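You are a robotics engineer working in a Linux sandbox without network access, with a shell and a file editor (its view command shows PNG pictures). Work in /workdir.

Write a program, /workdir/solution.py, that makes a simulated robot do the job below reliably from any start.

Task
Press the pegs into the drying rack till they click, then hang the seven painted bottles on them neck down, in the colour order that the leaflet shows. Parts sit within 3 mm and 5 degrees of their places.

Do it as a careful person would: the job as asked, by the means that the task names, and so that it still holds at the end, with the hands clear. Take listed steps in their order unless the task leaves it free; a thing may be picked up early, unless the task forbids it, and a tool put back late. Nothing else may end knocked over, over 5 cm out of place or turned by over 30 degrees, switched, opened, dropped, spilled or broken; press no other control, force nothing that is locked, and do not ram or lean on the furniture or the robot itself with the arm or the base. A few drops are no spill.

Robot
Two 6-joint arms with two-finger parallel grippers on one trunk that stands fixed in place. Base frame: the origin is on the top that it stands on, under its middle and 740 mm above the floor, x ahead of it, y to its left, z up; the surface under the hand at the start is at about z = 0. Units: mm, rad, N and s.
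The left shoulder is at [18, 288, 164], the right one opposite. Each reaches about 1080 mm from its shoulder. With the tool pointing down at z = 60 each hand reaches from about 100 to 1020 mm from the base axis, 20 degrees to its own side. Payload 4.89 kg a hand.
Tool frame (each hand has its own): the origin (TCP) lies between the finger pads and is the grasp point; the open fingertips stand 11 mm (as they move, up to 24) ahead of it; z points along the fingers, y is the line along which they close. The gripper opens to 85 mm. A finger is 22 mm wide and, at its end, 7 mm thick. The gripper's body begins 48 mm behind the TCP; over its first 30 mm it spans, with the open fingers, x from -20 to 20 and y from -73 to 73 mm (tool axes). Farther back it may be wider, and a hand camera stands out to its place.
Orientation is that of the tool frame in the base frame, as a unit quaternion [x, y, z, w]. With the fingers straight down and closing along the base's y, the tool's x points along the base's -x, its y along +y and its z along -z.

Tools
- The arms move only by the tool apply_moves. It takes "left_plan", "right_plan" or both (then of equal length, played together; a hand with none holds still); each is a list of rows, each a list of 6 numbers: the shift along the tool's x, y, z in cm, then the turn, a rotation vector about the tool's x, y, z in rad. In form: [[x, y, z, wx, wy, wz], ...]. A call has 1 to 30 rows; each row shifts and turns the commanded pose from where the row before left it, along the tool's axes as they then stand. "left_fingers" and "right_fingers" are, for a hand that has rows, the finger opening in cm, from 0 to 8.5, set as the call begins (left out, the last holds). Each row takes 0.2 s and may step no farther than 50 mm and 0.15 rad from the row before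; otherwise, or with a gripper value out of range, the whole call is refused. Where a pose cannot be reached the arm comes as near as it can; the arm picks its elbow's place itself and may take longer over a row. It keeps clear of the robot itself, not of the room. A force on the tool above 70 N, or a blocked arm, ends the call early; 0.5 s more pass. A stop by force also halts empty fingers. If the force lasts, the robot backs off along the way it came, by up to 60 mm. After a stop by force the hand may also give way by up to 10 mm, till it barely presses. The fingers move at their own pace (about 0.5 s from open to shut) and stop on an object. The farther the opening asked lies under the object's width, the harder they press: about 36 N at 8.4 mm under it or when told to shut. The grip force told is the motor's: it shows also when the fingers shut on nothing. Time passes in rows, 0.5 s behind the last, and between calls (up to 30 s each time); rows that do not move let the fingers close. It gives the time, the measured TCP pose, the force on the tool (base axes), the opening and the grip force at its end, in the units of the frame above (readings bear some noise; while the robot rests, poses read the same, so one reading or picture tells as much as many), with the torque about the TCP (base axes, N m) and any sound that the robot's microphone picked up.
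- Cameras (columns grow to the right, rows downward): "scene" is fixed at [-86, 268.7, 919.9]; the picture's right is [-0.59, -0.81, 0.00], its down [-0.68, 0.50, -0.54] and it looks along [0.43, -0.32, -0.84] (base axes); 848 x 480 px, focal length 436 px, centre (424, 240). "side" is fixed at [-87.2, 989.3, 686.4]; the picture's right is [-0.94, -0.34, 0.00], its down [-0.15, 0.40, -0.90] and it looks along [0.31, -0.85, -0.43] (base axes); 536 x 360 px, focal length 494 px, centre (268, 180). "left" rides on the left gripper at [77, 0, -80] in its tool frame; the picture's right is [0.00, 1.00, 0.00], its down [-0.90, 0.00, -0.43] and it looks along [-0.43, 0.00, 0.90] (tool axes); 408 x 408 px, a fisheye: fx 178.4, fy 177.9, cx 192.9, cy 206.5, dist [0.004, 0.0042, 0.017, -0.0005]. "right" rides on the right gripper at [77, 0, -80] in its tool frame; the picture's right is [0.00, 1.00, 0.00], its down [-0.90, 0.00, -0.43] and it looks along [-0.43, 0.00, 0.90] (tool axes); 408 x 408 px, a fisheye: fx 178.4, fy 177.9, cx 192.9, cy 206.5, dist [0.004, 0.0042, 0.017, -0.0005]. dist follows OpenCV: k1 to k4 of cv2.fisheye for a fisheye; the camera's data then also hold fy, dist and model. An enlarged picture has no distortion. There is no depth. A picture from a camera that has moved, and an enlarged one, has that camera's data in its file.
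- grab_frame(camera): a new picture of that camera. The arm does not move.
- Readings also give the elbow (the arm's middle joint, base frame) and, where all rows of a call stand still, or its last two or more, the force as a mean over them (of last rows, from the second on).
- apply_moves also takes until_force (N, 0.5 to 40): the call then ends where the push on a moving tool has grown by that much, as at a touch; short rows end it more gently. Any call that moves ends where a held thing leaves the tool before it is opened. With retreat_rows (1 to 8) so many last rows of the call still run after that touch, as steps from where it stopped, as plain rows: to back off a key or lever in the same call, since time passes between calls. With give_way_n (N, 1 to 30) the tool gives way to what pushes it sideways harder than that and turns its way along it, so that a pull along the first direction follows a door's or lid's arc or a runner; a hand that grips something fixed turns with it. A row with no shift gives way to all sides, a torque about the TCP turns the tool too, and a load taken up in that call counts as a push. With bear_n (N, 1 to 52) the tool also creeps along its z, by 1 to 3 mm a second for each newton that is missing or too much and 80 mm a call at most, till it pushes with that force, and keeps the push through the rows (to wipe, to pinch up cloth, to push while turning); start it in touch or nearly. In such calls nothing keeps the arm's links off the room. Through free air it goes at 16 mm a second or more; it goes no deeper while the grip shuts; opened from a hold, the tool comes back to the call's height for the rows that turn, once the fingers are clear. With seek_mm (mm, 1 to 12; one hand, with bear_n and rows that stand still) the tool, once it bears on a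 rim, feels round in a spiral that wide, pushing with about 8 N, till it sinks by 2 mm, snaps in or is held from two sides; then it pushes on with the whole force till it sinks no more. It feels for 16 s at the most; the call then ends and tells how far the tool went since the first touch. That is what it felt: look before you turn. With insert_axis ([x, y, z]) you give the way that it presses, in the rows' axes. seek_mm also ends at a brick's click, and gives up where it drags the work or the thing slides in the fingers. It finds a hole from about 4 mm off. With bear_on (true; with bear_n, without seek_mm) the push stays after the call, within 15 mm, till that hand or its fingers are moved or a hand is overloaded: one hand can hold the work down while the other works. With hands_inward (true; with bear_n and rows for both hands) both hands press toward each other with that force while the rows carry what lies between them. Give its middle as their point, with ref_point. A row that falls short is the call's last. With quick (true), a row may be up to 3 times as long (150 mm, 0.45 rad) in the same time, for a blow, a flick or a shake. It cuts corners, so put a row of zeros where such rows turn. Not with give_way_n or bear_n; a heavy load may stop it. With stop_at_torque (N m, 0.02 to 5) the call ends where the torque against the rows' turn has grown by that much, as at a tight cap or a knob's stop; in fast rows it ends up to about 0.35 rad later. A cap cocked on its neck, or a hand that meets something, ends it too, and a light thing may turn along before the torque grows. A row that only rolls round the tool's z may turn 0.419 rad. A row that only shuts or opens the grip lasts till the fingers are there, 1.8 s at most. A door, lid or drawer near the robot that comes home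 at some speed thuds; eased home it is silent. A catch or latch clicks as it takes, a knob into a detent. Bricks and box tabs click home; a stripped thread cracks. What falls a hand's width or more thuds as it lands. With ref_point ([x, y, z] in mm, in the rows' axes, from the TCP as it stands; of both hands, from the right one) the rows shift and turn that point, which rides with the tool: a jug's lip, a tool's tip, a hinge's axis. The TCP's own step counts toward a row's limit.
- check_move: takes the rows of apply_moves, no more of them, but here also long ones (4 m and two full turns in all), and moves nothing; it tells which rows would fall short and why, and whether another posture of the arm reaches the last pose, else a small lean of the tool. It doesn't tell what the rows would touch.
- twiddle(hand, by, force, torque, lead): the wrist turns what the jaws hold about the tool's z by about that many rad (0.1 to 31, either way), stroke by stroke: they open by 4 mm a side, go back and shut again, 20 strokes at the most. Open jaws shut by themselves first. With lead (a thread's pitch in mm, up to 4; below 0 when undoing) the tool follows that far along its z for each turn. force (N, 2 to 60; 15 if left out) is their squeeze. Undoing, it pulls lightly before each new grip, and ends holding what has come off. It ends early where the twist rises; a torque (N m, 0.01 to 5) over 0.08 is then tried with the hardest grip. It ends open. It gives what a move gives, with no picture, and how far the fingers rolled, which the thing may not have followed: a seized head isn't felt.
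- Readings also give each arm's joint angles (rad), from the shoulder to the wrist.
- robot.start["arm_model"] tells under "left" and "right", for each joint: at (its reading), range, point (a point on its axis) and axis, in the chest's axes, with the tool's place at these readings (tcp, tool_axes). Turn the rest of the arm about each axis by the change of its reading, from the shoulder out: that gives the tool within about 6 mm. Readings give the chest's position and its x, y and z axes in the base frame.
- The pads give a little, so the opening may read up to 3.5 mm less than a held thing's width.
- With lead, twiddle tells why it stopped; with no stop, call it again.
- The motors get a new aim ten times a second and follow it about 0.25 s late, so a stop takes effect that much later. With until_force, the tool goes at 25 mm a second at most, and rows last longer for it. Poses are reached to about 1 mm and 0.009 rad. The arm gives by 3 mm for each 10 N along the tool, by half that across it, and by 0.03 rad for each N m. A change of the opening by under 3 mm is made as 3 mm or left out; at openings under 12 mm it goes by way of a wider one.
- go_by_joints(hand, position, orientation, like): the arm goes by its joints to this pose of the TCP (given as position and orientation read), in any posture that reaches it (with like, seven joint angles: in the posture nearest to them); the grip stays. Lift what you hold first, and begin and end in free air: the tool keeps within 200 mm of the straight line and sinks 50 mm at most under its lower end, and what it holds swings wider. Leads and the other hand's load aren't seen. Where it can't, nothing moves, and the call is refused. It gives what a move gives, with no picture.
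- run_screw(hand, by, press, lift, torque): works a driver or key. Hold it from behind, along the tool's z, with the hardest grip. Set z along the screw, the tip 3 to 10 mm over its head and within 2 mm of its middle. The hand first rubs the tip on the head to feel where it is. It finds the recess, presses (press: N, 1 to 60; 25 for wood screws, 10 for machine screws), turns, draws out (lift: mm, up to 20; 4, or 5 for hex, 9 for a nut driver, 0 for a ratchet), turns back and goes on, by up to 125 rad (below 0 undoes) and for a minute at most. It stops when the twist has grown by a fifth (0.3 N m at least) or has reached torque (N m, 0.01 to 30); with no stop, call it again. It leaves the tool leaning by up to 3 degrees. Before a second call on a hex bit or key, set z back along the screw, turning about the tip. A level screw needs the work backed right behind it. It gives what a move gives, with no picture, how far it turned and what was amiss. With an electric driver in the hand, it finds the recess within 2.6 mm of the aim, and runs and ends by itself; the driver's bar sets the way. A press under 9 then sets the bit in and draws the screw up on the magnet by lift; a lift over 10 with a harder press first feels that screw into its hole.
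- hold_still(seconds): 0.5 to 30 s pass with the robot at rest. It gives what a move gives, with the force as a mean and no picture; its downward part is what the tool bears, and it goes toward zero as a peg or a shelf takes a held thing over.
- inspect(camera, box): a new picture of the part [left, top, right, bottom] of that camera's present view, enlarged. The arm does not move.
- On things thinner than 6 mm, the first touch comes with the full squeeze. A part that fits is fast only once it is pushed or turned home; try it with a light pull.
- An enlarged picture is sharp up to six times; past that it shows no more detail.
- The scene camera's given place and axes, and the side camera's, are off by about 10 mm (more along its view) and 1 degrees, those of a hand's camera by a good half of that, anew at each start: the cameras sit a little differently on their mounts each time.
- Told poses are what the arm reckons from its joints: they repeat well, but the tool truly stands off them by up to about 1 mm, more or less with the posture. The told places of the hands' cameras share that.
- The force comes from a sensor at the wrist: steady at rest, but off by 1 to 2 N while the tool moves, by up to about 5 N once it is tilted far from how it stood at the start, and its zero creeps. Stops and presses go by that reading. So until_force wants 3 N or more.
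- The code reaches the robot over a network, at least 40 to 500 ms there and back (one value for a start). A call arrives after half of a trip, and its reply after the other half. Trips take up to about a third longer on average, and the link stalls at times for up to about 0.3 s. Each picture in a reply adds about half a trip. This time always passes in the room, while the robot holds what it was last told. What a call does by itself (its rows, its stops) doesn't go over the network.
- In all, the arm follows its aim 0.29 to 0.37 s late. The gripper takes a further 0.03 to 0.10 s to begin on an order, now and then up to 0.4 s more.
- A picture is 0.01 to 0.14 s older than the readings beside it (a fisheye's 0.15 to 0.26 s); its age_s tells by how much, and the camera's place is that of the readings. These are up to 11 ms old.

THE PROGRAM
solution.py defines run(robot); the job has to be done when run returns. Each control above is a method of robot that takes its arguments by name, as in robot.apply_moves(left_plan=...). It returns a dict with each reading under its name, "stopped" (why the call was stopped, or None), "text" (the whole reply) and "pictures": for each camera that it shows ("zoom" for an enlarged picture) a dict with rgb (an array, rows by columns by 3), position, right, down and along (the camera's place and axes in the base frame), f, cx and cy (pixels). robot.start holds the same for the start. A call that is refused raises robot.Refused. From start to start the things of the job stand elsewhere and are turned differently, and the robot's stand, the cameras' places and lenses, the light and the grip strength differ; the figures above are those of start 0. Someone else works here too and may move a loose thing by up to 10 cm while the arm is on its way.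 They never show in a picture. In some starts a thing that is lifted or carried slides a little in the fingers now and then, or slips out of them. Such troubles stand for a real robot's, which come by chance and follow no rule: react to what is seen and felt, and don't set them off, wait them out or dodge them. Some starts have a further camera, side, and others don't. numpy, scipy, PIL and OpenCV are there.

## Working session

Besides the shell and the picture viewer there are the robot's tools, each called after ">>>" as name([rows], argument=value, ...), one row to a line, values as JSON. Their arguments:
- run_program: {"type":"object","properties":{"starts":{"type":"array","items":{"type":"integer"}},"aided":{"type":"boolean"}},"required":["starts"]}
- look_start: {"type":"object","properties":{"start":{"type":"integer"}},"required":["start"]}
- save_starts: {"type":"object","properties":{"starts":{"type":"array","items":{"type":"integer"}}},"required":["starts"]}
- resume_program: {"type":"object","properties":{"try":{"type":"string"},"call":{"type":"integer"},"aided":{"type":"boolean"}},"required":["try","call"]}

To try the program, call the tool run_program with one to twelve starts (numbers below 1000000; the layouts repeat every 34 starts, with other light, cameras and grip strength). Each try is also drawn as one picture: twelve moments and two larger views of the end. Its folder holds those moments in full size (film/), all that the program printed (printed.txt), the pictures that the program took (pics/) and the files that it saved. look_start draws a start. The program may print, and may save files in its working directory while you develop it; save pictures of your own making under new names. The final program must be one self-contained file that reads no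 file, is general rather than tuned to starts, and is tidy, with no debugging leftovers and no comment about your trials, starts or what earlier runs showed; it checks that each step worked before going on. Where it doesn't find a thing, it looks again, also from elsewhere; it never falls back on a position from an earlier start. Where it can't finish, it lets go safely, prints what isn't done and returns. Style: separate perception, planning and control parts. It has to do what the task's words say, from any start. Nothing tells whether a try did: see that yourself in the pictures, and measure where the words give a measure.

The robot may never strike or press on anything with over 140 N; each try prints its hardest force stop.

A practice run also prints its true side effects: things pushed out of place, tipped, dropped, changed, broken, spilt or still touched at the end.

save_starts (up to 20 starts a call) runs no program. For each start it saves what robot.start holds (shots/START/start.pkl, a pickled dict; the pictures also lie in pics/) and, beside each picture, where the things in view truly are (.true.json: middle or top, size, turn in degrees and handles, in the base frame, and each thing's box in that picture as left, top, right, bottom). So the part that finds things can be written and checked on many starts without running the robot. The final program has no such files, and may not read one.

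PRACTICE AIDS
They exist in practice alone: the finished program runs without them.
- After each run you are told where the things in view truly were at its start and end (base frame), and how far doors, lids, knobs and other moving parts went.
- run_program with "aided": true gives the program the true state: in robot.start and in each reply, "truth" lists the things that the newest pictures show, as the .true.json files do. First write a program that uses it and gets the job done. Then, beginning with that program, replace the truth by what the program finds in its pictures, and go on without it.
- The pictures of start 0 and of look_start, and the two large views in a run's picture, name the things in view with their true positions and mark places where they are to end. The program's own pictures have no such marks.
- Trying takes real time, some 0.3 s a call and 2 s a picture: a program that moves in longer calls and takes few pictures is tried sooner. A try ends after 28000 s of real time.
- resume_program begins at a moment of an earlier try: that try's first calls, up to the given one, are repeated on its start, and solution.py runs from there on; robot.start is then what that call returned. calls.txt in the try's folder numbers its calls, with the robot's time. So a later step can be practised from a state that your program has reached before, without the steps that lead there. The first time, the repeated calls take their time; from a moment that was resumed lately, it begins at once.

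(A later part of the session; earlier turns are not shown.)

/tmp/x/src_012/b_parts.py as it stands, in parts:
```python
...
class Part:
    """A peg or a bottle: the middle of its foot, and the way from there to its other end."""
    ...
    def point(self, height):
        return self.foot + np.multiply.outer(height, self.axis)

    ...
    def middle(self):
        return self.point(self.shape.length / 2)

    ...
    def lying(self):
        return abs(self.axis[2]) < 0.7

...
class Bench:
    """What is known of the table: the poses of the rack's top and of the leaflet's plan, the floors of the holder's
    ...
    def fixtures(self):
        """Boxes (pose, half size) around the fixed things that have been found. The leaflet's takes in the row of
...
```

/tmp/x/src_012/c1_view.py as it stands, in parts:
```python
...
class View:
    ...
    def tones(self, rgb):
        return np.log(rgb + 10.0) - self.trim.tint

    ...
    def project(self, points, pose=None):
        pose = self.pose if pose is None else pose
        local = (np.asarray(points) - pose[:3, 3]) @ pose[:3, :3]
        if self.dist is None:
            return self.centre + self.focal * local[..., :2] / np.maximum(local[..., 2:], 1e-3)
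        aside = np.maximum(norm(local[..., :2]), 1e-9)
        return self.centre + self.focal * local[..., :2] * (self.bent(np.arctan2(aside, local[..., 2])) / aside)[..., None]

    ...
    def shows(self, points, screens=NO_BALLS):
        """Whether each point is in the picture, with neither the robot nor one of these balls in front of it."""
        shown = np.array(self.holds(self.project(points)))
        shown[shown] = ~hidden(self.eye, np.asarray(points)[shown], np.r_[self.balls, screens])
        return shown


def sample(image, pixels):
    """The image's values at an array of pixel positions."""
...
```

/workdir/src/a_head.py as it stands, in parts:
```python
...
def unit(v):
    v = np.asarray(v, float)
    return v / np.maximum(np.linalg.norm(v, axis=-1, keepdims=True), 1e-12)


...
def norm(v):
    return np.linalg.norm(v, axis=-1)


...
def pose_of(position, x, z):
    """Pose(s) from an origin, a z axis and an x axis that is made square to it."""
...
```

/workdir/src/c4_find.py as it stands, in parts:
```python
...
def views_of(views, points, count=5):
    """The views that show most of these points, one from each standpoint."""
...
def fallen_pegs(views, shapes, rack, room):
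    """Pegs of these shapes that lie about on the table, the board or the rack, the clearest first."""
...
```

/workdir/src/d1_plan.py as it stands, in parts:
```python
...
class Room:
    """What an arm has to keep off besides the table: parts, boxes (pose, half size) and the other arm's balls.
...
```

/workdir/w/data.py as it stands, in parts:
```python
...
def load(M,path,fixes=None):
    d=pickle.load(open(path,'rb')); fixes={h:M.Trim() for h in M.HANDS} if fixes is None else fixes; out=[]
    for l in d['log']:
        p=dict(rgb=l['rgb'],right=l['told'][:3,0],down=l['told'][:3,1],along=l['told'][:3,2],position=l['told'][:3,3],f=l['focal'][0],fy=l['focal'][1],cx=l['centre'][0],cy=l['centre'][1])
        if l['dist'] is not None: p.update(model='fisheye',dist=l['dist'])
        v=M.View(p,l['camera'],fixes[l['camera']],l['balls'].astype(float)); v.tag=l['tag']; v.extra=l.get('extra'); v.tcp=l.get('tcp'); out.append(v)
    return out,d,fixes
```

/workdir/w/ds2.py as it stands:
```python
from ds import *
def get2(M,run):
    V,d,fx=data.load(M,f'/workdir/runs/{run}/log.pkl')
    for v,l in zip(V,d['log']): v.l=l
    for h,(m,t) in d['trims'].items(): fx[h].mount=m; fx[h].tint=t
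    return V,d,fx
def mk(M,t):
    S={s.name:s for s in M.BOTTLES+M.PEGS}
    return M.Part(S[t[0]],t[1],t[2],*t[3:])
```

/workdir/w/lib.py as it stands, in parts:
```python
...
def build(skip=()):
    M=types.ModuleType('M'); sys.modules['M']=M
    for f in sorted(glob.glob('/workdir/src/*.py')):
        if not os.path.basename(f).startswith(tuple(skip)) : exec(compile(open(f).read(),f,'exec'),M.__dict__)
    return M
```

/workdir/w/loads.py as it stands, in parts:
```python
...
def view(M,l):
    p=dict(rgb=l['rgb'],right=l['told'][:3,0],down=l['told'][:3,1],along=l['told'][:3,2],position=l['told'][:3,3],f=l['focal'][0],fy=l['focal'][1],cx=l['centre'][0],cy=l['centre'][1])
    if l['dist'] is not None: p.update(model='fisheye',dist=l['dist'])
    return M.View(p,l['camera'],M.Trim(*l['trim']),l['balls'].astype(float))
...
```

```bash
cd /workdir; cat src/e_control.py src/f_mover.py
```

```text
# ======================================================================================
# Control: moves, grips and pictures
# ======================================================================================

class Dropped(Trouble):
    """What a hand held has left it."""


class Blocked(Trouble):
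    """An arm finds no way to where it is wanted."""

    weight = 1


class Moved(Trouble):
    """Something is not where it was seen before."""


class Lacking(Moved):
    """A wanted part is not found, or no hand can get at it."""

    weight = 8


def other_hand(hand):
    return HANDS[1 - HANDS.index(hand)]


def eased_shares(length):
    """Shares of a move that is so many full rows long, reached row by row with a soft start and end."""
    count = 1
    while True:
        index = np.arange(count)
        speed = np.minimum(np.minimum(0.35 * (index + 1), 0.09 * (count - index) ** 1.7), 1)
        if speed.sum() >= length:
            return np.cumsum(speed) / speed.sum()
        count += 1


class Rig:
    """The robot's controls in terms of poses and postures, with the newest readings."""

    ROW_SHIFT, ROW_TURN, ROW_JOINT, MOST_ROWS = 44.0, 0.135, 0.16, 30

    def __init__(self, robot):
        self.robot, self.state = robot, robot.start
        chest = np.array(self.state["chest position"])
        self.arms = {hand: Arm(self.state["arm_model"][hand], chest) for hand in HANDS}
        self.aim = {hand: self.pose(hand) for hand in HANDS}
        self.load = {hand: None for hand in HANDS}
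        self.trims = {hand: Trim() for hand in HANDS}
        self.lens = {hand: View(self.state["pictures"][hand], hand, Trim(), NO_BALLS) for hand in HANDS}
        self.told_mount = {hand: np.linalg.inv(self.pose(hand)) @ self.lens[hand].told for hand in HANDS}

    def pose(self, hand):
        pose = np.eye(4)
        pose[:3, :3] = Rotation.from_quat(self.state[hand + "_orientation"]).as_matrix()
        pose[:3, 3] = self.state[hand + "_position"]
        return pose

    def height_over(self, hand, pose):
        return self.pose(hand)[2, 3] - pose[2, 3]

    def joints(self, hand):
        return np.array(self.state[hand + "_joint angles"])[Arm.MOVING]

    def gap(self, hand):
        return self.state[hand + "_finger_gap"]

    def force(self, hand):
        return np.array(self.state.get(hand + "_mean force", self.state[hand + "_wrist_force"]))

    def mount(self, hand):
        """The pose of the hand's camera in its tool frame."""
        return self.told_mount[hand] @ self.trims[hand].mount

    def bulk(self, hand):
        return Bulk(self.arms[hand], np.clip(self.gap(hand), 0, 85), self.load[hand])

    def balls(self, hand):
        return self.bulk(hand).balls(self.joints(hand))

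    def held(self, hand):
        """The hand's load where it is in the room."""
        return self.load[hand].moved(self.pose(hand))

    def rows(self, hand, poses):
        poses = [self.aim[hand]] + list(poses)
        return [(step_between(a, b) * [0.1, 0.1, 0.1, 1, 1, 1]).tolist() for a, b in zip(poses, poses[1:])]

    def play(self, hand, poses, gap=None, **options):
        """One call through these poses. Returns why it stopped early, or None."""
        if gap is not None:
            options[hand + "_fingers"] = float(np.clip(gap, 0, 85)) / 10
        try:
            self.state = self.robot.apply_moves(**{hand + "_plan": self.rows(hand, poses)}, **options)
        except self.robot.Refused as refusal:
            raise Blocked(f"a move was refused: {refusal}") from None
        stopped = self.state["stopped"]
        self.aim[hand] = self.pose(hand) if stopped else poses[-1]
        return stopped

    def run_along(self, hand, pose_at, length, rest, gap=None):
        """Play a move, given as a function of its share done, that is so many full rows long. After rows of rest the
        arm has settled, and its next move is reckoned from where it is measured to be."""
        pieces = int(length / (self.MOST_ROWS - 8 - rest)) + 1
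        for piece in range(pieces):
            poses = [pose_at((piece + share) / pieces) for share in eased_shares(length / pieces)]
            stopped = self.play(hand, poses + poses[-1:] * (rest if piece == pieces - 1 else 0), gap)
            if stopped:
                return stopped
        if rest:
            self.aim[hand] = self.pose(hand)
        return None

    def would_reach(self, hand, way):
        """Ask the robot whether it would go through these postures without falling short."""
        done = np.r_[0, np.cumsum(travel(way[:-1], way[1:]) + 1e-6)]
        shares = np.linspace(0, done[-1], self.MOST_ROWS + 1)[1:]
        poses = self.arms[hand].pose(np.stack([np.interp(shares, done, joint) for joint in np.transpose(way)], 1))
        try:
            return "fall short" not in self.robot.check_move(**{hand + "_plan": self.rows(hand, poses)})["text"]
        except self.robot.Refused:
            return False

    def follow(self, hand, way, gap=None, pace=1.0):
        """Go through these postures. Returns why it stopped early, or None."""
        arm = self.arms[hand]
        dense = np.concatenate([np.linspace(a, b, 40)[1:] for a, b in zip(way, way[1:])])
        dense = np.r_[[way[0]], dense]
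        poses = arm.pose(dense)
        turns = Rotation.from_matrix(poses[:-1, :3, :3].transpose(0, 2, 1) @ poses[1:, :3, :3]).magnitude()
        effort = np.max([norm(np.diff(poses[:, :3, 3], axis=0)) / self.ROW_SHIFT, turns / self.ROW_TURN,
                         np.abs(np.diff(dense, axis=0)).max(1) / self.ROW_JOINT], 0) / pace + 1e-9
        done = np.r_[0, np.cumsum(effort)]

        def pose_at(share):
            return arm.pose([np.interp(share * done[-1], done, joint) for joint in dense.T])

        return self.run_along(hand, pose_at, done[-1], 1, gap)

    def slide(self, hand, goal, speed=120.0, gap=None, rest=1):
        """Go straight to a pose, at most so many mm a second. Returns why it stopped early, or None."""
        start = self.aim[hand]
        step = step_between(start, goal)
        length = max(norm(step[:3]) / min(0.2 * speed, self.ROW_SHIFT), norm(step[3:]) / (0.7 * self.ROW_TURN))
        return self.run_along(hand, lambda share: start @ pose_from_vector(share * step), length, rest, gap)

    def feel(self, hand, goal, force, step=4.0):
        """Go slowly and straight toward a pose till the push has grown by that force. Returns why it stopped, or None."""
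        start = self.aim[hand]
        way = step_between(start, goal)
        count = int(np.clip(np.ceil(norm(way[:3]) / step), 1, self.MOST_ROWS))
        return self.play(hand, [start @ pose_from_vector(way * (i + 1) / count) for i in range(count)], until_force=force)

    def press(self, hand, force, seconds):
        """Push along the fingers with that force. Tells whether something was heard to snap in."""
        self.play(hand, [self.aim[hand]] * round(seconds / 0.2), bear_n=force)
        self.aim[hand] = backed_off(self.pose(hand), -0.3 * norm(self.force(hand)))
        return any(sound in self.state["text"].partition("heard")[2] for sound in ("snap", "click"))

    def seek(self, hand, force):
        """Feel round for a hole below the load, and push down into it with that force."""
        self.play(hand, [self.aim[hand]] * 3, bear_n=force, seek_mm=5, insert_axis=(-Z @ self.aim[hand][:3, :3]).tolist())
        self.aim[hand] = self.pose(hand)

    def set_gap(self, hand, gap):
        self.play(hand, [self.aim[hand]] * 3, gap)
        return self.gap(hand)

    def swing(self, hand, q):
        """Go to a posture by the joints, which may pass singular postures."""
        pose = self.arms[hand].pose(q)
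        self.state = self.robot.go_by_joints(hand=hand, position=pose[:3, 3].tolist(), like=np.insert(q, 2, 0).tolist(),
                                             orientation=Rotation.from_matrix(pose[:3, :3]).as_quat().tolist())
        self.aim[hand] = self.pose(hand)

    def view_of(self, picture, camera):
        balls = np.concatenate([self.balls(hand) for hand in HANDS])
        return View(picture, camera, self.trims[camera], np.r_[balls[balls[:, 4] != LOAD, :4], TRUNK])

    def picture(self, camera):
        return self.view_of(self.robot.grab_frame(camera=camera)["pictures"][camera], camera)

    def close_up(self, hand, points, border=10.0):
        """An enlarged picture by a hand's camera that holds these points and so many mm around them."""
        lens, camera = self.lens[hand], self.pose(hand) @ self.mount(hand)
        points = np.atleast_2d(points)
        pixels = lens.project(points, camera)
        pad = (border * lens.focal[0] / norm(points - camera[:3, 3]))[:, None]
        low, high = (pixels - pad).min(0), (pixels + pad).max(0)
        middle, half = np.clip((low + high) / 2, 50, lens.size - 50), np.clip((high - low) / 2, 22, 125)
        box = np.r_[np.maximum(middle - half, 0), np.minimum(middle + half, lens.size)].round().astype(int).tolist()
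        return self.view_of(self.robot.inspect(camera=hand, box=box)["pictures"]["zoom"], hand)


class Mover:
    """Takes the arms through the room, one at a time; the other one makes way where it has to."""

    def __init__(self, rig, bench):
        self.rig, self.bench = rig, bench

    def room(self, hand=None):
        """The room as it is known now; for a hand, with the other arm where it stands."""
        return Room(self.bench.parts, self.bench.obstacles(), hand and self.rig.balls(other_hand(hand)))

    def limit_pans(self):
        """Keep the shoulders off the parts that stand near them."""
        for hand, arm in self.rig.arms.items():
            arm.pans = free_pans(self.rig.bulk(hand), self.rig.joints(hand), self.bench.parts)

    def guard_shoulders(self):
        """While it is not known where the parts are, keep the shoulders from swinging any farther over the table."""
        for hand, arm in self.rig.arms.items():
            arm.pans = (max(min(self.rig.joints(hand)[0], 0) - 0.02, arm.pans[0]), arm.pans[1])

    def check(self, stopped=None):
        for holder, load in self.rig.load.items():
            if load is not None and self.rig.gap(holder) < 4:
                self.rig.load[holder] = None
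                raise Dropped(f"the {load} has left the {holder} hand")
        if stopped:
            raise Moved(f"a move was stopped: {stopped}")

    def travel(self, hand, goal, later=(), gap=None):
        """Go to a posture if there is a free way to it and on through the later ones, and tell whether there was."""
        rig = self.rig
        for caution in (0, 25):
            way = find_way(rig.bulk(hand), rig.joints(hand), goal, replace(self.room(hand), caution=caution))
            if way is None:
                return False
            if rig.would_reach(hand, np.array([*way, *later])):
                break
        else:
            return False
        self.check(rig.follow(hand, way, gap, pace=1.0 if rig.load[hand] is None else 0.8))
        miss = step_between(rig.pose(hand), rig.arms[hand].pose(goal))
        if norm(miss[:3]) > 8 or norm(miss[3:]) > 0.04:
            rig.arms[hand].failed.append(goal)
            raise Blocked(f"the {hand} arm fell short of its goal")
        return True

    def make_way(self, hand, balls, anyway):
        """Park an arm if it stands in the way of these balls."""
        rig, bulk = self.rig, self.rig.bulk(hand)
        if bulk.gap_to(rig.joints(hand), balls) > 55 and not anyway:
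            return
        places = parking_postures(np.clip(rig.joints(hand)[5], -2, 2))
        places = places[slack(bulk, places, self.room(hand), PASSING) >= 0]
        worth = np.interp([bulk.gap_to(q, balls) for q in places], (-200, 45, 120), (-10000, 0, 700))
        for q in places[np.argsort(travel(rig.joints(hand), places) - worth)]:
            if travel(rig.joints(hand), q) < 10 or self.travel(hand, q):
                return

    def go(self, hand, goal, later=(), gap=None, load=None):
        """Go to a posture. The other arm also makes way for the later postures, in which the hand may get that load."""
        rig, other = self.rig, other_hand(hand)
        bulk = Bulk(rig.arms[hand], max(gap or 0, rig.bulk(hand).gap), load or rig.load[hand])
        passed = np.concatenate([rig.bulk(hand).balls(q) for q in np.linspace(rig.joints(hand), goal, 6)[2:]])
        working = np.concatenate([bulk.balls(q) for q in (goal, *later)])
        for anyway in (False, True):
            self.make_way(other, np.r_[passed, working], anyway)
            if rig.bulk(other).gap_to(rig.joints(other), working) > 10 and self.travel(hand, goal, later, gap):
                return
        rig.arms[hand].failed.append(goal)
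        raise Blocked(f"there is no free way for the {hand} arm")

    def rise(self, hand, height):
        """Lift the hand straight up to that height, or as near to it as the arm reaches."""
        rig = self.rig
        start = rig.aim[hand]
        poses = [shifted(start, up * Z) for up in np.linspace(height - start[2, 3], 0, 8, endpoint=False) if up > 0]
        for pose in poses:
            if rig.arms[hand].ease(rig.arms[hand].joints(pose)) >= 0:
                return self.check(rig.slide(hand, pose, 200, rest=0))

    def unfold(self, hand):
        """Bring an arm that stands in a posture of another kind into the elbow-up one."""
        rig = self.rig
        for goal in parking_postures(0.0)[[7, 9, 11]]:
            if rig.arms[hand].ease(rig.joints(hand)) >= 0:
                return
            way = find_way(rig.bulk(hand), rig.joints(hand), goal, self.room(hand), singular_too=True) or []
            try:
                for a, b in zip(way, way[1:]):
                    for q in np.linspace(a, b, int(travel(a, b) / 350) + 2)[1:]:
                        rig.swing(hand, q)
            except rig.robot.Refused:
                continue

    def look_from(self, hands, target, distances, leans, merit=None):
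        """Aim the camera of one of these hands at the target, from where the merit of the sight less the way there
        is highest. The merit is a function of the tool poses and the lines of sight. Returns the hand, or None."""
        rig, options = self.rig, []
        for hand in hands:
            poses, lines = sight_poses(rig.mount(hand), target, distances, leans)
            q = rig.arms[hand].joints(poses)
            worth = -travel(rig.joints(hand), q) + (0 if merit is None else merit(poses, lines))
            worth += 400 * np.minimum(rig.arms[hand].ease(q), 0.25)
            options += [(worth[i], hand, q[i]) for i in np.flatnonzero((rig.arms[hand].ease(q) >= 0) & np.isfinite(worth))]
        room, bulks, failures = self.room(), {hand: rig.bulk(hand) for hand in hands}, 0
        for _, hand, q in sorted(options, key=lambda option: -option[0]):
            balls = bulks[hand].balls(q)
            eye = (rig.arms[hand].pose(q) @ rig.mount(hand))[:3, 3]
            if slack(bulks[hand], q, room, PASSING)[0] < 0 or hidden(eye, target, balls[balls[:, 4] < BODY]):
                continue
            try:
                self.go(hand, q)
                return hand
            except Blocked:
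                failures += 1
                if failures > 2:
                    break
        return None
```

```bash
cd /workdir; cat src/g_scout.py src/h_handler.py
```

```text
class Scout:
    """Takes the cameras about, and keeps the bench true to what they see."""

    SPOTS = (("left", 130), ("left", 400), ("right", -130), ("right", -400), ("right", -660), ("left", -130))
    SHIFTS = ((0, 0, 0), (-80, 130, 0), (50, -110, 0))

    def __init__(self, rig, mover, bench):
        self.rig, self.mover, self.bench = rig, mover, bench

    def overview(self, shift):
        """Pictures of the whole table from above, each part of it from two or three standpoints."""
        views = []
        for hand, y in self.SPOTS:
            spot = np.array([330.0, y, 0]) + shift
            if self.mover.look_from([hand], spot, (460, 540), (0, 0.25, 0.5, 0.75), lambda poses, lines: -4000 * lines[:, 2]):
                views += [self.rig.close_up(hand, spot + [dx, dy, 0], 165) for dx in (-130, 130) for dy in (-115, 115)]
        return views

    def overviews(self, first=None):
        """Yields the given overview, and then fresh ones from other standpoints for as long as they are asked for."""
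        yield first or self.overview(self.SHIFTS[0])
        yield from map(self.overview, self.SHIFTS[1:])

    def look_around(self, hands, points, border, count, distances, leans, earlier=()):
        """Pictures of these points from standpoints as unlike each other, and the earlier views', as can be."""
        middle, views = np.mean(points, 0), []

        def novelty(poses, lines):
            known = [*earlier, *views]
            turned = np.min([angle_between(poses[:, :3, 1], view.pose[:3, 0]) for view in known] or [0], 0)
            apart = np.min([angle_between(lines, middle - view.eye) for view in known] or [0], 0)
            return 900 * np.minimum(turned, 1.5) + 1500 * np.minimum(apart, 0.6)

        for _ in range(count):
            hand = self.mover.look_from(hands, middle, distances, leans, novelty)
            if hand:
                views.append(self.rig.close_up(hand, points, border))
        return views

    def free_room(self, parts=()):
        """The room that loose parts cannot be in: the fixtures, the robot's feet, and these parts."""
        feet = [(pose_of(arm.base * [1, 1, 0], X, Z), np.array([60, 60, 200])) for arm in self.rig.arms.values()]
        return Room([*parts, *self.bench.pegs.values(), *self.bench.bottles.values()], [*self.bench.fixtures(), *feet])

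    def survey(self):
        """Find the rack, the holder and the leaflet, trim the cameras, and find the loose parts."""
        bench, mover, views = self.bench, self.mover, []
        mover.guard_shoulders()
        for hand in HANDS:
            mover.unfold(hand)
        for fresh in self.overviews():
            views += fresh
            bench.rack = find_rack(views) if views else None
            if bench.rack is not None:
                break
        else:
            raise Trouble("the rack is not found")
        bench.loose = [guess for guess in bottle_guesses(fresh, self.free_room()) if not guess.lying]
        mover.limit_pans()
        self.trim_cameras(views)
        for views in self.overviews(fresh):
            slots = find_holder(views, self.free_room())
            pegs = [] if slots is None else standing_pegs(views, slots)
            plan = find_plan(views, part_balls(pegs))
            if plan is not None and len(pegs) >= len(HOLES) - 1:
                break
        else:
            raise Trouble("the leaflet or the pegs' holder is not found")
        bench.slots, bench.plan = slots, plan
        bench.loose += pegs
        self.read_leaflet(views)
        self.search(views)

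    def trim_cameras(self, overview):
        """Find each hand camera's true mount and its tint, and the rack's exact pose, from pictures of its holes."""
        bench, views = self.bench, {hand: [] for hand in HANDS}
        overview = [view for view in overview if view.shows(place(bench.rack, HOLES)).sum() >= 3]
        wanting = dict.fromkeys(HANDS, 5)
        for _ in range(3):
            for hand, count in wanting.items():
                views[hand] += self.look_around([hand], place(bench.rack, HOLES), 22, count, (250, 320, 390), (0, 0.4, 0.7), views[hand])
            bench.rack, agreeing = calibrate(views["left"] + views["right"] + overview, bench.rack, self.rig.trims)
            wanting = {hand: 2 for hand in HANDS if agreeing[hand] < 4 or not views[hand]}
            if not wanting:
                break
        else:
            raise Trouble("a camera gets too few good sights of the rack")
        for hand in HANDS:
            self.rig.trims[hand].tint = rack_tint(views[hand], bench.rack)

    def read_leaflet(self, views=()):
        """Read the colour order; where these views do not show it all, from near by."""
        bench = self.bench
        for _ in range(3):
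            bench.order = read_plan(views, bench.plan, part_balls(bench.parts))
            if all(bench.order):
                return
            views = self.look_around(HANDS, place(bench.plan, PLAN_SCALE * HOLES), 130, 2, (330, 400), (0.4, 0.65), views)
            plan = find_plan(views, part_balls(bench.parts))
            bench.plan = bench.plan if plan is None else plan
        raise Trouble("the leaflet's colour order cannot be read")

    def search(self, views=None):
        """Find the loose parts afresh, looking again from elsewhere while some are missing."""
        bench, bottles = self.bench, []
        if views is None:
            self.mover.guard_shoulders()
        for views in self.overviews(views):
            pegs = self.loose_pegs(views)
            fresh = [self.second_look(views, bottle) for bottle in find_bottles(views, self.free_room(pegs))]
            bottles = fresh + [old for old in bottles if not any(overlap(old, new) for new in fresh) and not is_gone(views, old)]
            wanted = Counter(shape for shape, _ in bench.wanted().elements())
            bench.loose = [part for shape, count in wanted.items()
                           for part in [part for part in pegs + bottles if part.shape is shape][:count]]
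            if not bench.missing():
                break
            if len(bench.loose) == wanted.total():
                self.read_leaflet()
                if not bench.missing():
                    break
        self.mover.limit_pans()

    def loose_pegs(self, views):
        bench = self.bench
        wanted = Counter(shape for shape, _ in bench.wanted().elements() if shape in PEGS)
        pegs = standing_pegs(views, bench.slots) if wanted else []
        return pegs

    def second_look(self, views, part):
        """A part that only one standpoint shows is looked at from another, to tell how high it rests."""
        points = part.point(np.linspace(0, part.shape.length, 5))
        views = views_of(views, points)
        if sum(view.shows(points).mean() for view in views) > 1.7:
            return part
        views += self.look_around(HANDS, points, part.shape.radius + 20, 1, (330, 420, 520), (0, 0.3, 0.6), views)
        return settle(views, part, [])[0]

    def confirm(self, hand, part):
        """Where a loose part is seen to be from close by; it and its neighbours have to be still in their places."""
        rig, bench = self.rig, self.bench
        wide = rig.picture(hand)
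        for bottle in bench.loose:
            if bottle.shape in BOTTLES and norm(bottle.middle - part.middle) < 220 and is_gone([wide], bottle, bench.parts):
                raise Moved(f"the {bottle} is no longer in its place")
        view = rig.close_up(hand, [part.foot, part.end], part.shape.radius + 15)
        seen, fit = refit([view], part, 1.5 if part.shape in PEGS else 3, bench.parts)
        if fit.clarity < 0.5:
            raise Moved(f"the {part} is not seen in its place")
        return seen

    def measure_load(self, hand, helper=None):
        """See how the load lies in the fingers, with the hand's own camera and that of a helper."""
        rig, part = self.rig, self.rig.held(hand)
        views = [rig.close_up(one, [part.foot, part.end], part.shape.radius + 15) for one in (hand, helper) if one]
        seen, fit = fit_load(views, part, rig.pose(hand))
        if fit.clarity > 0.45:
            rig.load[hand] = seen.moved(np.linalg.inv(rig.pose(hand)))

    def sight_place(self, hand, index):
        """How far a laden hand's camera sees a hole of the rack, or the peg in it, off its known place."""
        rig, bench = self.rig, self.bench
        hole, peg, others = bench.hole(index), bench.pegs.get(index), [*bench.parts, rig.held(hand)]
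        view = rig.close_up(hand, [hole, peg.end] if peg else hole, 25)
        if peg:
            fit = refit([view], peg, 1.5, others, rise=0.3, lean=0.001)[1]
        else:
            fit = fit_outline([view], lambda move, eye: ring(place(move, hole), Z, HOLE_RADIUS, 32), pose_of(hole, X, Z),
                              [2, 2, 0, 0, 0, 0], part_balls(others))
        top = peg.end if peg else hole
        return (place(fit.move, top) - top) * [1, 1, 0] * (fit.clarity > 0.55 and fit.seen > 0.45)

    def look_at_rack(self):
        """Pictures of the rack and what is on it, from three sides."""
        corners = place(self.bench.rack, np.r_[HOLES, HOLES + 150 * Z])
        return self.look_around(HANDS, corners, 35, 3, (340, 420, 500), (0.3, 0.55, 0.8))

    def hanging_at(self, views, index):
        """The bottle that these views show on that peg, with its colour, or None."""
        bench = self.bench
        others = [bottle for place_index, bottle in bench.bottles.items() if place_index != index]
        seen, fit = refit(views, bench.hung_bottle(index), 2, others, rise=1.5, lean=0.015)
        return replace(seen, colour=paint_of(views, seen, others)) if fit.clarity > 0.5 else None


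class Handler:
    """The steps of the work, each with a check that it has worked."""

    TOUCH, PRESS, SIGHTING = 6.0, 50.0, 46.0

    def __init__(self, rig, mover, scout, bench):
        self.rig, self.mover, self.scout, self.bench = rig, mover, scout, bench

    def close_on(self, hand, pose, part, width):
        """Feel forward to the pose, shut the fingers and make sure that they hold the part."""
        rig, start = self.rig, self.rig.aim[hand]
        stopped = rig.feel(hand, pose, self.TOUCH)
        opening, short = rig.gap(hand), norm(rig.pose(hand)[:3, 3] - pose[:3, 3])
        if not stopped or short < 4:
            if -5 < rig.set_gap(hand, 0) - width < 5:
                return
            stopped = f"the fingers shut to {rig.gap(hand):.0f} mm"
            rig.set_gap(hand, opening)
        rig.slide(hand, start, rest=0)
        raise Moved(f"the {hand} hand missed the {part}: {stopped}")

    def let_go(self, hand, play):
        """Open the fingers by that much each and back the hand off."""
        rig = self.rig
        rig.load[hand] = None
        rig.set_gap(hand, rig.gap(hand) + 2 * play + 1)
        self.mover.check(rig.slide(hand, backed_off(rig.aim[hand], BACK_OFF), 160))

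    def take(self, part, reach):
        """Look at a loose part once more from just above it, grip it and lift it."""
        rig, hand, load = self.rig, reach.hand, reach.grip.load
        self.mover.go(hand, reach.clear, np.linspace(rig.arms[hand].joints(reach.pose), reach.raised, 4), reach.opening, load)
        seen = self.scout.confirm(hand, part)
        pose = nearest_holding_pose(reach.pose, part.moved(np.linalg.inv(reach.pose)), seen)
        self.mover.check(rig.slide(hand, backed_off(pose, BACK_OFF - 15), gap=reach.opening, rest=0))
        self.close_on(hand, pose, part, reach.grip.width)
        self.bench.loose.remove(part)
        rig.load[hand] = replace(load, colour=part.colour)
        self.mover.check(rig.slide(hand, shifted(rig.aim[hand], reach.lift), 150))
        if part.lying:
            self.scout.measure_load(hand)

    def pass_on(self, giver, grip, bound_for):
        """Give the load to the other hand, which takes it with that grip and is then bound for that posture."""
        rig, mover, taker = self.rig, self.mover, other_hand(giver)
        opening = grip.width + 2 * PASSING_PLAY
        found = meetings(rig.bulk(giver), rig.load[giver], Bulk(rig.arms[taker], opening), grip,
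                         (rig.joints(giver), bound_for), mover.room())
        for meeting in itertools.islice(found, 4):
            mover.go(giver, meeting.giving, [meeting.leaving])
            if mover.travel(taker, meeting.clear, [meeting.taking], opening):
                break
            rig.arms[taker].failed.append(meeting.clear)
        else:
            raise Blocked("the hands find no place to meet")
        self.scout.measure_load(giver, helper=taker)
        part = rig.held(giver)
        pose = nearest_holding_pose(rig.arms[taker].pose(meeting.taking), grip.load, part)
        mover.check(rig.slide(taker, backed_off(pose, BACK_OFF - 15), gap=opening, rest=0))
        self.close_on(taker, pose, part, grip.width)
        rig.load[taker] = replace(grip.load, colour=part.colour)
        self.let_go(giver, 10)

    def carry_to(self, hand, goal, plays):
        """Carry the load to high above the goal, in a posture from which the hand can go straight down to it."""
        rig, mover = self.rig, self.mover
        height = np.clip(-dot(rig.load[hand].foot, rig.load[hand].axis), 10, goal.shape.length - 10)
        options = reaches(hand, rig.arms[hand], goal, [Grip(rig.load[hand], height, 0)], plays, mover.room())
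        if not options:
            raise Blocked(f"the {hand} hand has no room to put the {goal} in its place")
        reach = min(options, key=lambda reach: reach.cost + 0.15 * travel(rig.joints(hand), reach.raised))
        mover.go(hand, reach.raised, [rig.arms[hand].joints(reach.pose)])

    def line_up(self, hand, index, goal, entry):
        """Bring the load to just over the entry's height, in line with its place as the hand's camera sees both.
        Returns the pose that has it at its goal."""
        rig, mover = self.rig, self.mover
        self.carry_to(hand, goal, MOUNTING_PLAYS)
        rise, off = entry - min(goal.foot[2], goal.end[2]), np.zeros(3)
        for _ in range(4):
            over = replace(goal, foot=goal.foot + off + (rise + self.SIGHTING) * Z)
            mover.check(rig.slide(hand, nearest_holding_pose(rig.aim[hand], rig.load[hand], over), rest=2))
            self.scout.measure_load(hand)
            off = self.scout.sight_place(hand, index)
            held = rig.held(hand)
            if max(norm((point - goal.foot - off)[:2]) for point in (held.foot, held.end)) < 2.5:
                break
        seat = nearest_holding_pose(rig.aim[hand], rig.load[hand], replace(goal, foot=goal.foot + off))
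        mover.check(rig.slide(hand, shifted(seat, (rise + 10) * Z), rest=0))
        return seat

    def withdraw(self, hand, hover):
        """Take a load that has not gone in straight up to the height of that pose."""
        rig = self.rig
        self.mover.check(rig.slide(hand, shifted(rig.aim[hand], -rig.height_over(hand, hover) * Z), rest=0))

    def plant_peg(self, hand, index):
        """Stick the held peg into a hole, deep enough to stand there."""
        rig, goal = self.rig, self.bench.seated_peg(index)
        seat = self.line_up(hand, index, goal, RACK_SIZE[2])
        hover = rig.aim[hand]
        rig.feel(hand, seat, 8, step=2.5)
        self.mover.check()
        if rig.height_over(hand, seat) > 7:
            rig.seek(hand, 14)
            self.mover.check()
        short = rig.height_over(hand, seat)
        if short > 9:
            self.withdraw(hand, hover)
            raise Trouble(f"the {goal} does not go into its hole")
        self.bench.pegs[index] = replace(goal, foot=goal.foot + short * Z)
        self.let_go(hand, 4)

    def press_peg(self, index):
        """Press a peg that stands in its hole home with the shut fingertips."""
        rig, mover, peg, goal = self.rig, self.mover, self.bench.pegs[index], self.bench.seated_peg(index)
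        options = [(cost + travel(rig.joints(hand), q), hand, q) for hand in HANDS
                   for cost, q in press_postures(rig.arms[hand], peg, rig.aim[hand][:3, 0], mover.room().without(peg))]
        if not options:
            raise Blocked(f"no hand has room to press the {peg}")
        _, hand, q = min(options, key=lambda option: option[0])
        mover.go(hand, q, gap=0)
        over, tips = rig.arms[hand].pose(q), fingertip_reach(0)
        for seconds in (1.6, 3.0):
            mover.check(rig.slide(hand, backed_off(over, 8 - PRESS_HOVER), gap=0, rest=0))
            if not rig.feel(hand, backed_off(over, -PRESS_HOVER - 6), 4):
                mover.check(rig.slide(hand, over))
                del self.bench.pegs[index]
                raise Moved(f"the {peg} is not felt in its hole")
            clicked = rig.press(hand, self.PRESS, seconds)
            proud = place(rig.pose(hand), tips * Z)[2] - goal.end[2]
            mover.check(rig.slide(hand, over))
            if -6 < proud < (2.0 if clicked else 0.0):
                self.bench.pegs[index] = goal
                return self.bench.clicked.add(index)
        raise Trouble(f"the {peg} does not click home")

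    def hang_bottle(self, hand, index):
        """Lower the held bottle over a peg till the peg bears it, and let go."""
        rig, goal = self.rig, self.bench.hung_bottle(index)
        seat = self.line_up(hand, index, goal, self.bench.pegs[index].end[2])
        hover = rig.aim[hand]
        touched = rig.feel(hand, shifted(seat, -8 * Z), 4, step=5)
        self.mover.check()
        if not touched or rig.height_over(hand, seat) > 10:
            self.withdraw(hand, hover)
            raise Trouble(f"the {goal} does not go over its peg")
        self.bench.bottles[index] = goal
        self.let_go(hand, 4)

    def set_down(self, hand):
        """Put the load on a clear spot of the table, as it hangs in the hand, and let go."""
        rig, mover, load = self.rig, self.mover, self.rig.load[hand]
        spots = level_grid(40, 0.0).reshape(-1, 3)
        spots = spots[(spots[:, 0] > 150) & (spots[:, 0] < 400) & (spots[:, 1] < self.bench.rack[1, 3])]
        spots = spots[replace(mover.room(), floor=-100).distance(spots + 20 * Z) > 75]
        axes = heading(np.arange(4) * np.pi / 2) if load.lying else [-np.sign(load.axis[2]) * Z]
        for spot, axis in itertools.product(sorted(spots, key=lambda spot: norm(spot - rig.held(hand).middle))[:30], axes):
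            height = load.shape.radius if load.lying else load.shape.length / 2
            goal = replace(load, foot=spot + height * Z - load.shape.length / 2 * axis, axis=axis)
            try:
                self.carry_to(hand, goal, MOUNTING_PLAYS)
            except Blocked:
                continue
            seat = nearest_holding_pose(rig.aim[hand], load, goal)
            mover.check(rig.slide(hand, shifted(seat, 60 * Z), rest=0))
            rig.feel(hand, shifted(seat, -8 * Z), 4)
            mover.check()
            self.bench.loose.append(rig.held(hand))
            return self.let_go(hand, 6)
        raise Blocked(f"there is no clear spot for the {load}")
```

```bash
cd /workdir; cat src/j_job.py; cat w/q11.py; cat w/ed.py; ls runs
```

```text
# ======================================================================================
# The job
# ======================================================================================

class Job:
    """Does the steps in the leaflet's order, and gets over what goes wrong on the way."""

    PATIENCE = 24

    def __init__(self, robot):
        self.rig, self.bench = Rig(robot), Bench()
        self.mover = Mover(self.rig, self.bench)
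        self.scout = Scout(self.rig, self.mover, self.bench)
        self.handler = Handler(self.rig, self.mover, self.scout, self.bench)
        self.stale, self.doubtful, self.rehung = False, set(), Counter()

    def holders(self):
        return [hand for hand in HANDS if self.rig.load[hand] is not None]

    def goals(self):
        """By place, what is to go into the rack next: first all pegs, the long ones ahead, then the bottles."""
        bench, places = self.bench, range(len(HOLES))
        return ({index: bench.seated_peg(index) for index in places if index not in bench.pegs}
                or {index: bench.hung_bottle(index) for index in places if index not in bench.bottles})

    def next_errand(self):
        """A place and an errand for it. What stands in a shoulder's way is taken first, and put there last; an arm
        works close to the robot itself only where nothing else is left to do."""
        rig, bench, options = self.rig, self.bench, []
        for (index, goal), caution in itertools.product(self.goals().items(), (0, -10, -20)):
            parts = [part for part in bench.loose if (part.shape, part.colour) == (goal.shape, goal.colour)]
            clears = any(in_shoulders_way(part, rig.arms) for part in parts)
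            options.append(((in_shoulders_way(goal, rig.arms), -caution, not clears), index, goal, parts, caution))
        for _, index, goal, parts, caution in sorted(options, key=lambda option: option[0]):
            errand = choose_errand(goal, parts, rig.arms, {hand: rig.joints(hand) for hand in HANDS}, self.mover.room(), caution)
            if errand:
                return index, errand
        for arm in rig.arms.values():
            arm.failed.clear()
        raise Lacking("no part that is wanted next is in reach")

    def deliver(self, index, errand):
        """Get the held part into its place; if that keeps failing, set it down."""
        handler, mount, patience = self.handler, errand.mount, self.PATIENCE / 2
        while patience > 0:
            try:
                if self.rig.load[mount.hand] is None:
                    handler.pass_on(errand.pick.hand, mount.grip, mount.raised)
                return (handler.plant_peg if errand.part.shape in PEGS else handler.hang_bottle)(mount.hand, index)
            except Trouble as trouble:
                if not self.holders():
                    self.doubtful.add(index)
                    raise
                print(f"Trying again: {trouble}.")
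                patience -= trouble.weight
        raise Trouble(f"the {errand.part} does not get to its place")

    def take_stock(self):
        """After a mishap: see whether a part has ended up in its place, and find the loose ones afresh."""
        bench = self.bench
        self.clear_hands()
        views = self.scout.look_at_rack() if self.doubtful else []
        for index in self.doubtful:
            if index not in bench.pegs:
                for peg in standing_pegs(views, bench.seated_peg(index).foot[None]):
                    bench.pegs[index] = replace(peg, shape=PEG_FOR[index], foot=peg.foot + 6 * Z)
            elif index in bench.clicked and index not in bench.bottles and self.scout.hanging_at(views, index):
                bench.bottles[index] = bench.hung_bottle(index)
        self.doubtful.clear()
        self.scout.search()
        self.stale = False

    def check_bottles(self):
        """Tell whether every bottle is seen to hang right. One that does not is to be hung anew."""
        bench, views = self.bench, self.scout.look_at_rack()
        if not views:
            raise Blocked("no camera gets a sight of the rack")
        hanging = {index: self.scout.hanging_at(views, index) for index in bench.bottles}
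        for index, seen in hanging.items():
            goal = bench.hung_bottle(index)
            if seen is None:
                del bench.bottles[index]
                self.stale = True
                self.doubtful.add(index)
            elif self.rehung[index] < 2 and (norm((seen.middle - goal.middle)[:2]) > 2.6 or angle_between(seen.axis, goal.axis) > 0.07):
                self.rehung[index] += 1
                bench.loose.append(replace(seen, colour=bench.bottles.pop(index).colour))
        return len(bench.bottles) == len(HOLES)

    def advance(self):
        """Do the next step. Tells whether the job is done."""
        bench = self.bench
        for hand in self.holders():
            self.handler.set_down(hand)
        if self.stale:
            self.take_stock()
        self.mover.limit_pans()
        for index in bench.pegs.keys() - bench.clicked:
            self.handler.press_peg(index)
        if not self.goals():
            return self.check_bottles()
        index, errand = self.next_errand()
        self.handler.take(errand.part, errand.pick)
        self.mover.limit_pans()
        self.deliver(index, errand)
        return False

    def work(self):
        """Go on step by step. Setbacks wear the patience down, and each further part in its place restores it."""
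        self.scout.survey()
        patience, most = self.PATIENCE, 0
        while patience > 0:
            try:
                if self.advance():
                    return
            except Trouble as trouble:
                print(f"Setback: {trouble}.")
                self.stale |= isinstance(trouble, (Dropped, Moved))
                patience -= trouble.weight
            done = len(self.bench.clicked) + len(self.bench.bottles)
            if done > most:
                patience, most = self.PATIENCE, done
        raise Trouble("there were too many setbacks in a row")

    def clear_hands(self):
        for hand in HANDS:
            self.mover.rise(hand, 330)

    def wind_up(self):
        """Set down what is still held, take the hands away, and tell what is not done."""
        try:
            for hand in self.holders():
                self.handler.set_down(hand)
            self.clear_hands()
        except Trouble as trouble:
            print(f"The hands are not clear: {trouble}.")
        undone = [f"the {shape.name} for place {index + 1} is not pressed home"
                  for index, shape in enumerate(PEG_FOR) if index not in self.bench.clicked]
        undone += [f"the {shape.name} for place {index + 1} is not hung"
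                   for index, shape in enumerate(BOTTLE_FOR) if index not in self.bench.bottles]
        print("Not done: " + "; ".join(undone) + "." if undone else "All pegs are pressed home and all bottles hang.")


def run(robot):
    job = Job(robot)
    try:
        job.work()
    except Trouble as trouble:
        print(f"Stopping: {trouble}.")
    job.wind_up()
from loads import *
import sys
M=build(); D=pickle.load(open('/tmp/x/lying.pkl','rb'))
cl=M.clearest
def clearest(f,k,l):
    print('   ',[(p.shape.name[0],p.middle.round().tolist(),round(float(x.clarity),2),round(x.seen,1)) for p,x in sorted(f,key=lambda a:-a[1].clarity)[:6]]); return cl(f,k,l)
M.clearest=clearest
for k,d in list(D.items())[int(sys.argv[1])::2]:
    W=[view(M,w) for w in d['W']]; B=M.Bench(d['rack'],d['plan'],d['slots']); t=time.time()
    parts=[mk(M,p) for p in d['parts']]
    feet=[(M.pose_of([60,y,0],M.X,M.Z),np.array([60,60,200])) for y in (420,-420)]
    print(k,d['T']); r=M.fallen_pegs(W,M.PEGS,d['rack'],M.Room(parts,B.fixtures()+feet))
    print('  ->',[(p.shape.name,p.middle,p.axis) for p in r],round(time.time()-t))
def sub(p,*pairs):
    p='/workdir/'+p; s=open(p).read()
    for a,b in zip(pairs[::2],pairs[1::2]):
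        assert s.count(a)==1,(p,a,s.count(a)); s=s.replace(a,b)
    open(p,'w').write(s)
def between(p,a,b,new):
    p='/workdir/'+p; s=open(p).read(); i=s.index(a); j=s.index(b,i) if b else len(s)
    open(p,'w').write(s[:i]+new+s[j:])
003_start12
004_start12
005_start12
006_start12
007_start0
007_start14
007_start21
007_start3
007_start30
007_start31
008_start0
008_start12
008_start14
008_start22
008_start6
008_start8
009_start0
009_start12
009_start14
009_start22
009_start6
009_start8
010_start1
010_start12
011_start34
011_start36
011_start37
011_start40
011_start42
011_start47
011_start48
011_start51
011_start55
011_start61
011_start64
011_start67
012_start70
012_start76
012_start81
```

```bash
cd /workdir/w; cat > q12.py <<'E'
from loads import *
import sys
M=build(); D=pickle.load(open('/tmp/x/lying.pkl','rb'))
out={}
cl=M.clearest
def clearest(f,k,l):
    out[cur]=[(p.shape.name,p.foot,p.axis,x.clarity,x.seen) for p,x in f]; return cl(f,k,l)
M.clearest=clearest
for cur,d in list(D.items())[int(sys.argv[1])::2]:
    W=[view(M,w) for w in d['W']]; B=M.Bench(d['rack'],d['plan'],d['slots'])
    parts=[mk(M,p) for p in d['parts']]
    feet=[(M.pose_of([60,y,0],M.X,M.Z),np.array([60,60,200])) for y in (420,-420)]
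    M.fallen_pegs(W,M.PEGS,d['rack'],M.Room(parts,B.fixtures()+feet))
pickle.dump(out,open(f'/tmp/x/cand{sys.argv[1]}.pkl','wb'))
E
(python q12.py 0 & python q12.py 1; wait); python - <<'E'
import pickle
D=pickle.load(open('/tmp/x/lying.pkl','rb'))
for k,d in D.items(): print(k,d['T'],len(d['W']))
E
```

```text
('012_start70', 98) {('long peg', (339.0, 291.0, 99.0), -77.0, 25), ('long peg', (266.0, 443.0, 33.0), 30.0, 90)} 24
('012_start70', 122) {('long peg', (339.0, 291.0, 99.0), -77.0, 25), ('long peg', (266.0, 443.0, 33.0), 30.0, 90)} 24
('012_start76', 60) {('long peg', (191.0, -124.0, 12.0), -68.0, 95)} 24
('012_start76', 84) {('long peg', (191.0, -124.0, 12.0), -68.0, 95)} 24
('012_start81', 191) {('long peg', (400.0, 420.0, 5.0), -171.0, 90), ('long peg', (255.0, 421.0, 32.0), 1.0, 97)} 24
('012_start81', 215) {('long peg', (400.0, 420.0, 5.0), -171.0, 90), ('long peg', (255.0, 421.0, 32.0), 1.0, 97)} 24
```

```bash
cd /workdir/w; cat > q13.py <<'E'
from loads import *
M=build(); D=pickle.load(open('/tmp/x/lying.pkl','rb'))
C={**pickle.load(open('/tmp/x/cand0.pkl','rb')),**pickle.load(open('/tmp/x/cand1.pkl','rb'))}
def contrast(views,peg):
    L=peg.shape.length; res=[]
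    for v in views:
        pts=peg.point(np.linspace(0.06,0.94,12)*L); side=9*M.unit(np.cross(peg.axis,v.eye-pts))
        allp=np.array([pts,pts+side,pts-side]); ok=v.shows(allp).all(0)
        t=v.tones(M.sample(v.rgb,v.project(allp)).astype(float))
        d=np.minimum(M.norm(t[0]-t[1]),M.norm(t[0]-t[2]))
        ends=peg.point(np.array([-8,L+8.])); e=v.tones(M.sample(v.rgb,v.project(ends)).astype(float))
        de=np.where(v.shows(ends)&ok[[0,-1]],M.norm(e-t[0][[0,-1]]),np.nan)
        if ok.sum()>3: res.append((np.median(d[ok]),*de,*np.median(t[0][ok],0)))
    return np.nanmedian(res,0) if res else np.zeros(6)
import warnings; warnings.simplefilter('ignore')
for k,d in D.items():
    W=[view(M,w) for w in d['W']]; print(k)
    for n,f,a,c,s in sorted(C[k],key=lambda x:-x[3])[:8]:
        p=M.Part(M.LONG_PEG if n[0]=='l' else M.SHORT_PEG,f,a)
        e=min(M.norm(p.middle-np.array(t[1])) for t in d['T'])
        r=contrast(M.views_of(W,p.point(np.linspace(0,p.shape.length,5))),p)
        print('  ',n[0],'T' if e<6 else 't' if e<25 else ' ',p.middle.round(),f'{c:.2f} {s:.1f}',' '.join(f'{x:.2f}' for x in r))
E
python q13.py
```

```text
('012_start70', 98)
   l T [266. 442.  33.] 0.88 0.8 0.48 1.01 0.50 4.66 4.45 4.31
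   s t [273. 431.  26.] 0.88 1.2 0.60 1.03 0.01 4.64 4.43 4.26
   s t [273. 429.  33.] 0.87 1.1 0.44 1.09 0.03 4.61 4.39 4.25
   l t [263. 449.  18.] 0.86 0.8 0.77 1.22 0.50 4.57 4.33 4.15
   s   [ 488. -769.    9.] 0.64 1.7 0.26 0.01 0.04 5.06 4.84 4.49
   l   [ 488. -774.    9.] 0.64 1.6 0.26 0.33 0.03 5.06 4.84 4.49
   l   [335. 650.   9.] 0.63 0.7 0.48 0.03 nan 4.87 4.65 4.33
   s   [335. 641.   9.] 0.63 0.8 0.50 0.09 nan 4.87 4.65 4.33
('012_start70', 122)
   l T [267. 441.  31.] 0.91 1.7 0.94 0.68 0.56 4.67 4.43 4.27
   l T [266. 441.  35.] 0.91 1.8 0.93 0.76 0.56 4.69 4.43 4.29
   l T [266. 441.  35.] 0.90 1.7 0.93 0.76 0.57 4.68 4.43 4.28
   s t [259. 455.  31.] 0.87 1.7 0.85 0.49 0.41 4.67 4.45 4.31
   s t [259. 454.  34.] 0.86 1.7 0.89 0.52 0.42 4.68 4.46 4.31
   s t [273. 429.  35.] 0.86 1.7 1.01 0.67 0.07 4.68 4.43 4.27
   l   [234. 608.   9.] 0.71 0.6 0.05 0.23 nan 5.09 4.90 4.59
   s   [249. 608.   9.] 0.71 0.7 0.72 0.04 nan 4.95 4.77 4.48
('012_start76', 60)
   l T [ 191. -121.    8.] 0.72 3.9 0.66 0.40 1.48 4.58 4.27 4.04
   l T [ 193. -122.   10.] 0.72 3.9 0.48 0.47 1.27 4.64 4.35 4.11
   l   [336. 672.  10.] 0.70 1.0 0.47 0.06 nan 4.90 4.67 4.35
   l   [336. 613.  10.] 0.68 1.0 0.49 0.08 0.08 4.90 4.67 4.37
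   s   [336. 626.  10.] 0.67 1.0 0.50 0.01 0.07 4.91 4.68 4.37
   s t [ 179. -120.    9.] 0.67 4.0 0.56 0.25 1.26 4.65 4.35 4.11
   s   [336. 659.   9.] 0.67 1.0 0.48 0.05 0.03 4.91 4.67 4.36
   s t [ 179. -120.   10.] 0.67 4.0 0.43 0.22 1.22 4.67 4.37 4.14
('012_start76', 84)
   l   [233. 599.  12.] 0.74 0.9 0.03 0.23 nan 5.08 4.88 4.59
   s   [248. 598.  12.] 0.73 1.0 0.33 0.09 nan 5.04 4.87 4.61
   l T [ 193. -122.   10.] 0.68 3.0 0.30 0.85 1.14 4.69 4.42 4.20
   l T [ 193. -122.   10.] 0.68 3.0 0.32 0.84 1.14 4.68 4.41 4.19
   s t [ 178. -120.    9.] 0.67 3.0 0.28 0.18 1.17 4.73 4.43 4.23
   s t [ 178. -120.   10.] 0.67 3.0 0.24 0.17 1.17 4.73 4.43 4.24
   l   [337. 642.   8.] 0.67 1.8 0.46 0.05 0.08 4.95 4.72 4.42
   l   [337. 611.  10.] 0.67 2.0 0.45 0.07 0.04 4.95 4.73 4.44
('012_start81', 191)
   l T [401. 419.   8.] 0.80 1.3 0.51 1.19 0.65 4.64 4.45 4.31
   l T [401. 419.   8.] 0.80 1.3 0.51 1.19 0.65 4.64 4.45 4.31
   s t [403. 405.   8.] 0.78 1.3 0.59 1.26 nan 4.54 4.33 4.18
   s   [253. 413.   7.] 0.77 1.6 0.82 0.90 nan 4.62 4.41 4.28
   l   [253. 428.   6.] 0.76 1.5 0.64 1.63 1.34 4.64 4.43 4.30
   l T [256. 422.  29.] 0.75 1.4 0.74 1.60 1.44 4.64 4.43 4.28
   s t [256. 408.  31.] 0.75 1.5 0.85 1.58 nan 4.61 4.40 4.25
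   s t [398. 433.   9.] 0.73 1.0 0.47 0.25 0.67 4.67 4.47 4.34
('012_start81', 215)
   l T [401. 420.   5.] 0.82 2.0 0.56 1.17 0.71 4.59 4.39 4.25
   l T [401. 420.   4.] 0.81 2.0 0.57 1.17 0.70 4.59 4.39 4.25
   s t [398. 434.   6.] 0.74 2.0 0.47 0.14 0.72 4.62 4.41 4.26
   s t [403. 405.   6.] 0.74 2.0 0.64 1.19 0.02 4.58 4.37 4.23
   s   [257. 448.   9.] 0.73 1.5 0.22 1.59 1.25 4.73 4.53 4.48
   l   [216.   2.   9.] 0.67 2.5 0.25 0.01 0.18 4.98 4.76 4.47
   s   [216.  17.   9.] 0.65 2.4 0.25 0.01 0.28 4.95 4.74 4.44
   l   [234. 648.  12.] 0.65 0.7 0.32 0.21 1.03 5.05 4.91 4.67
```

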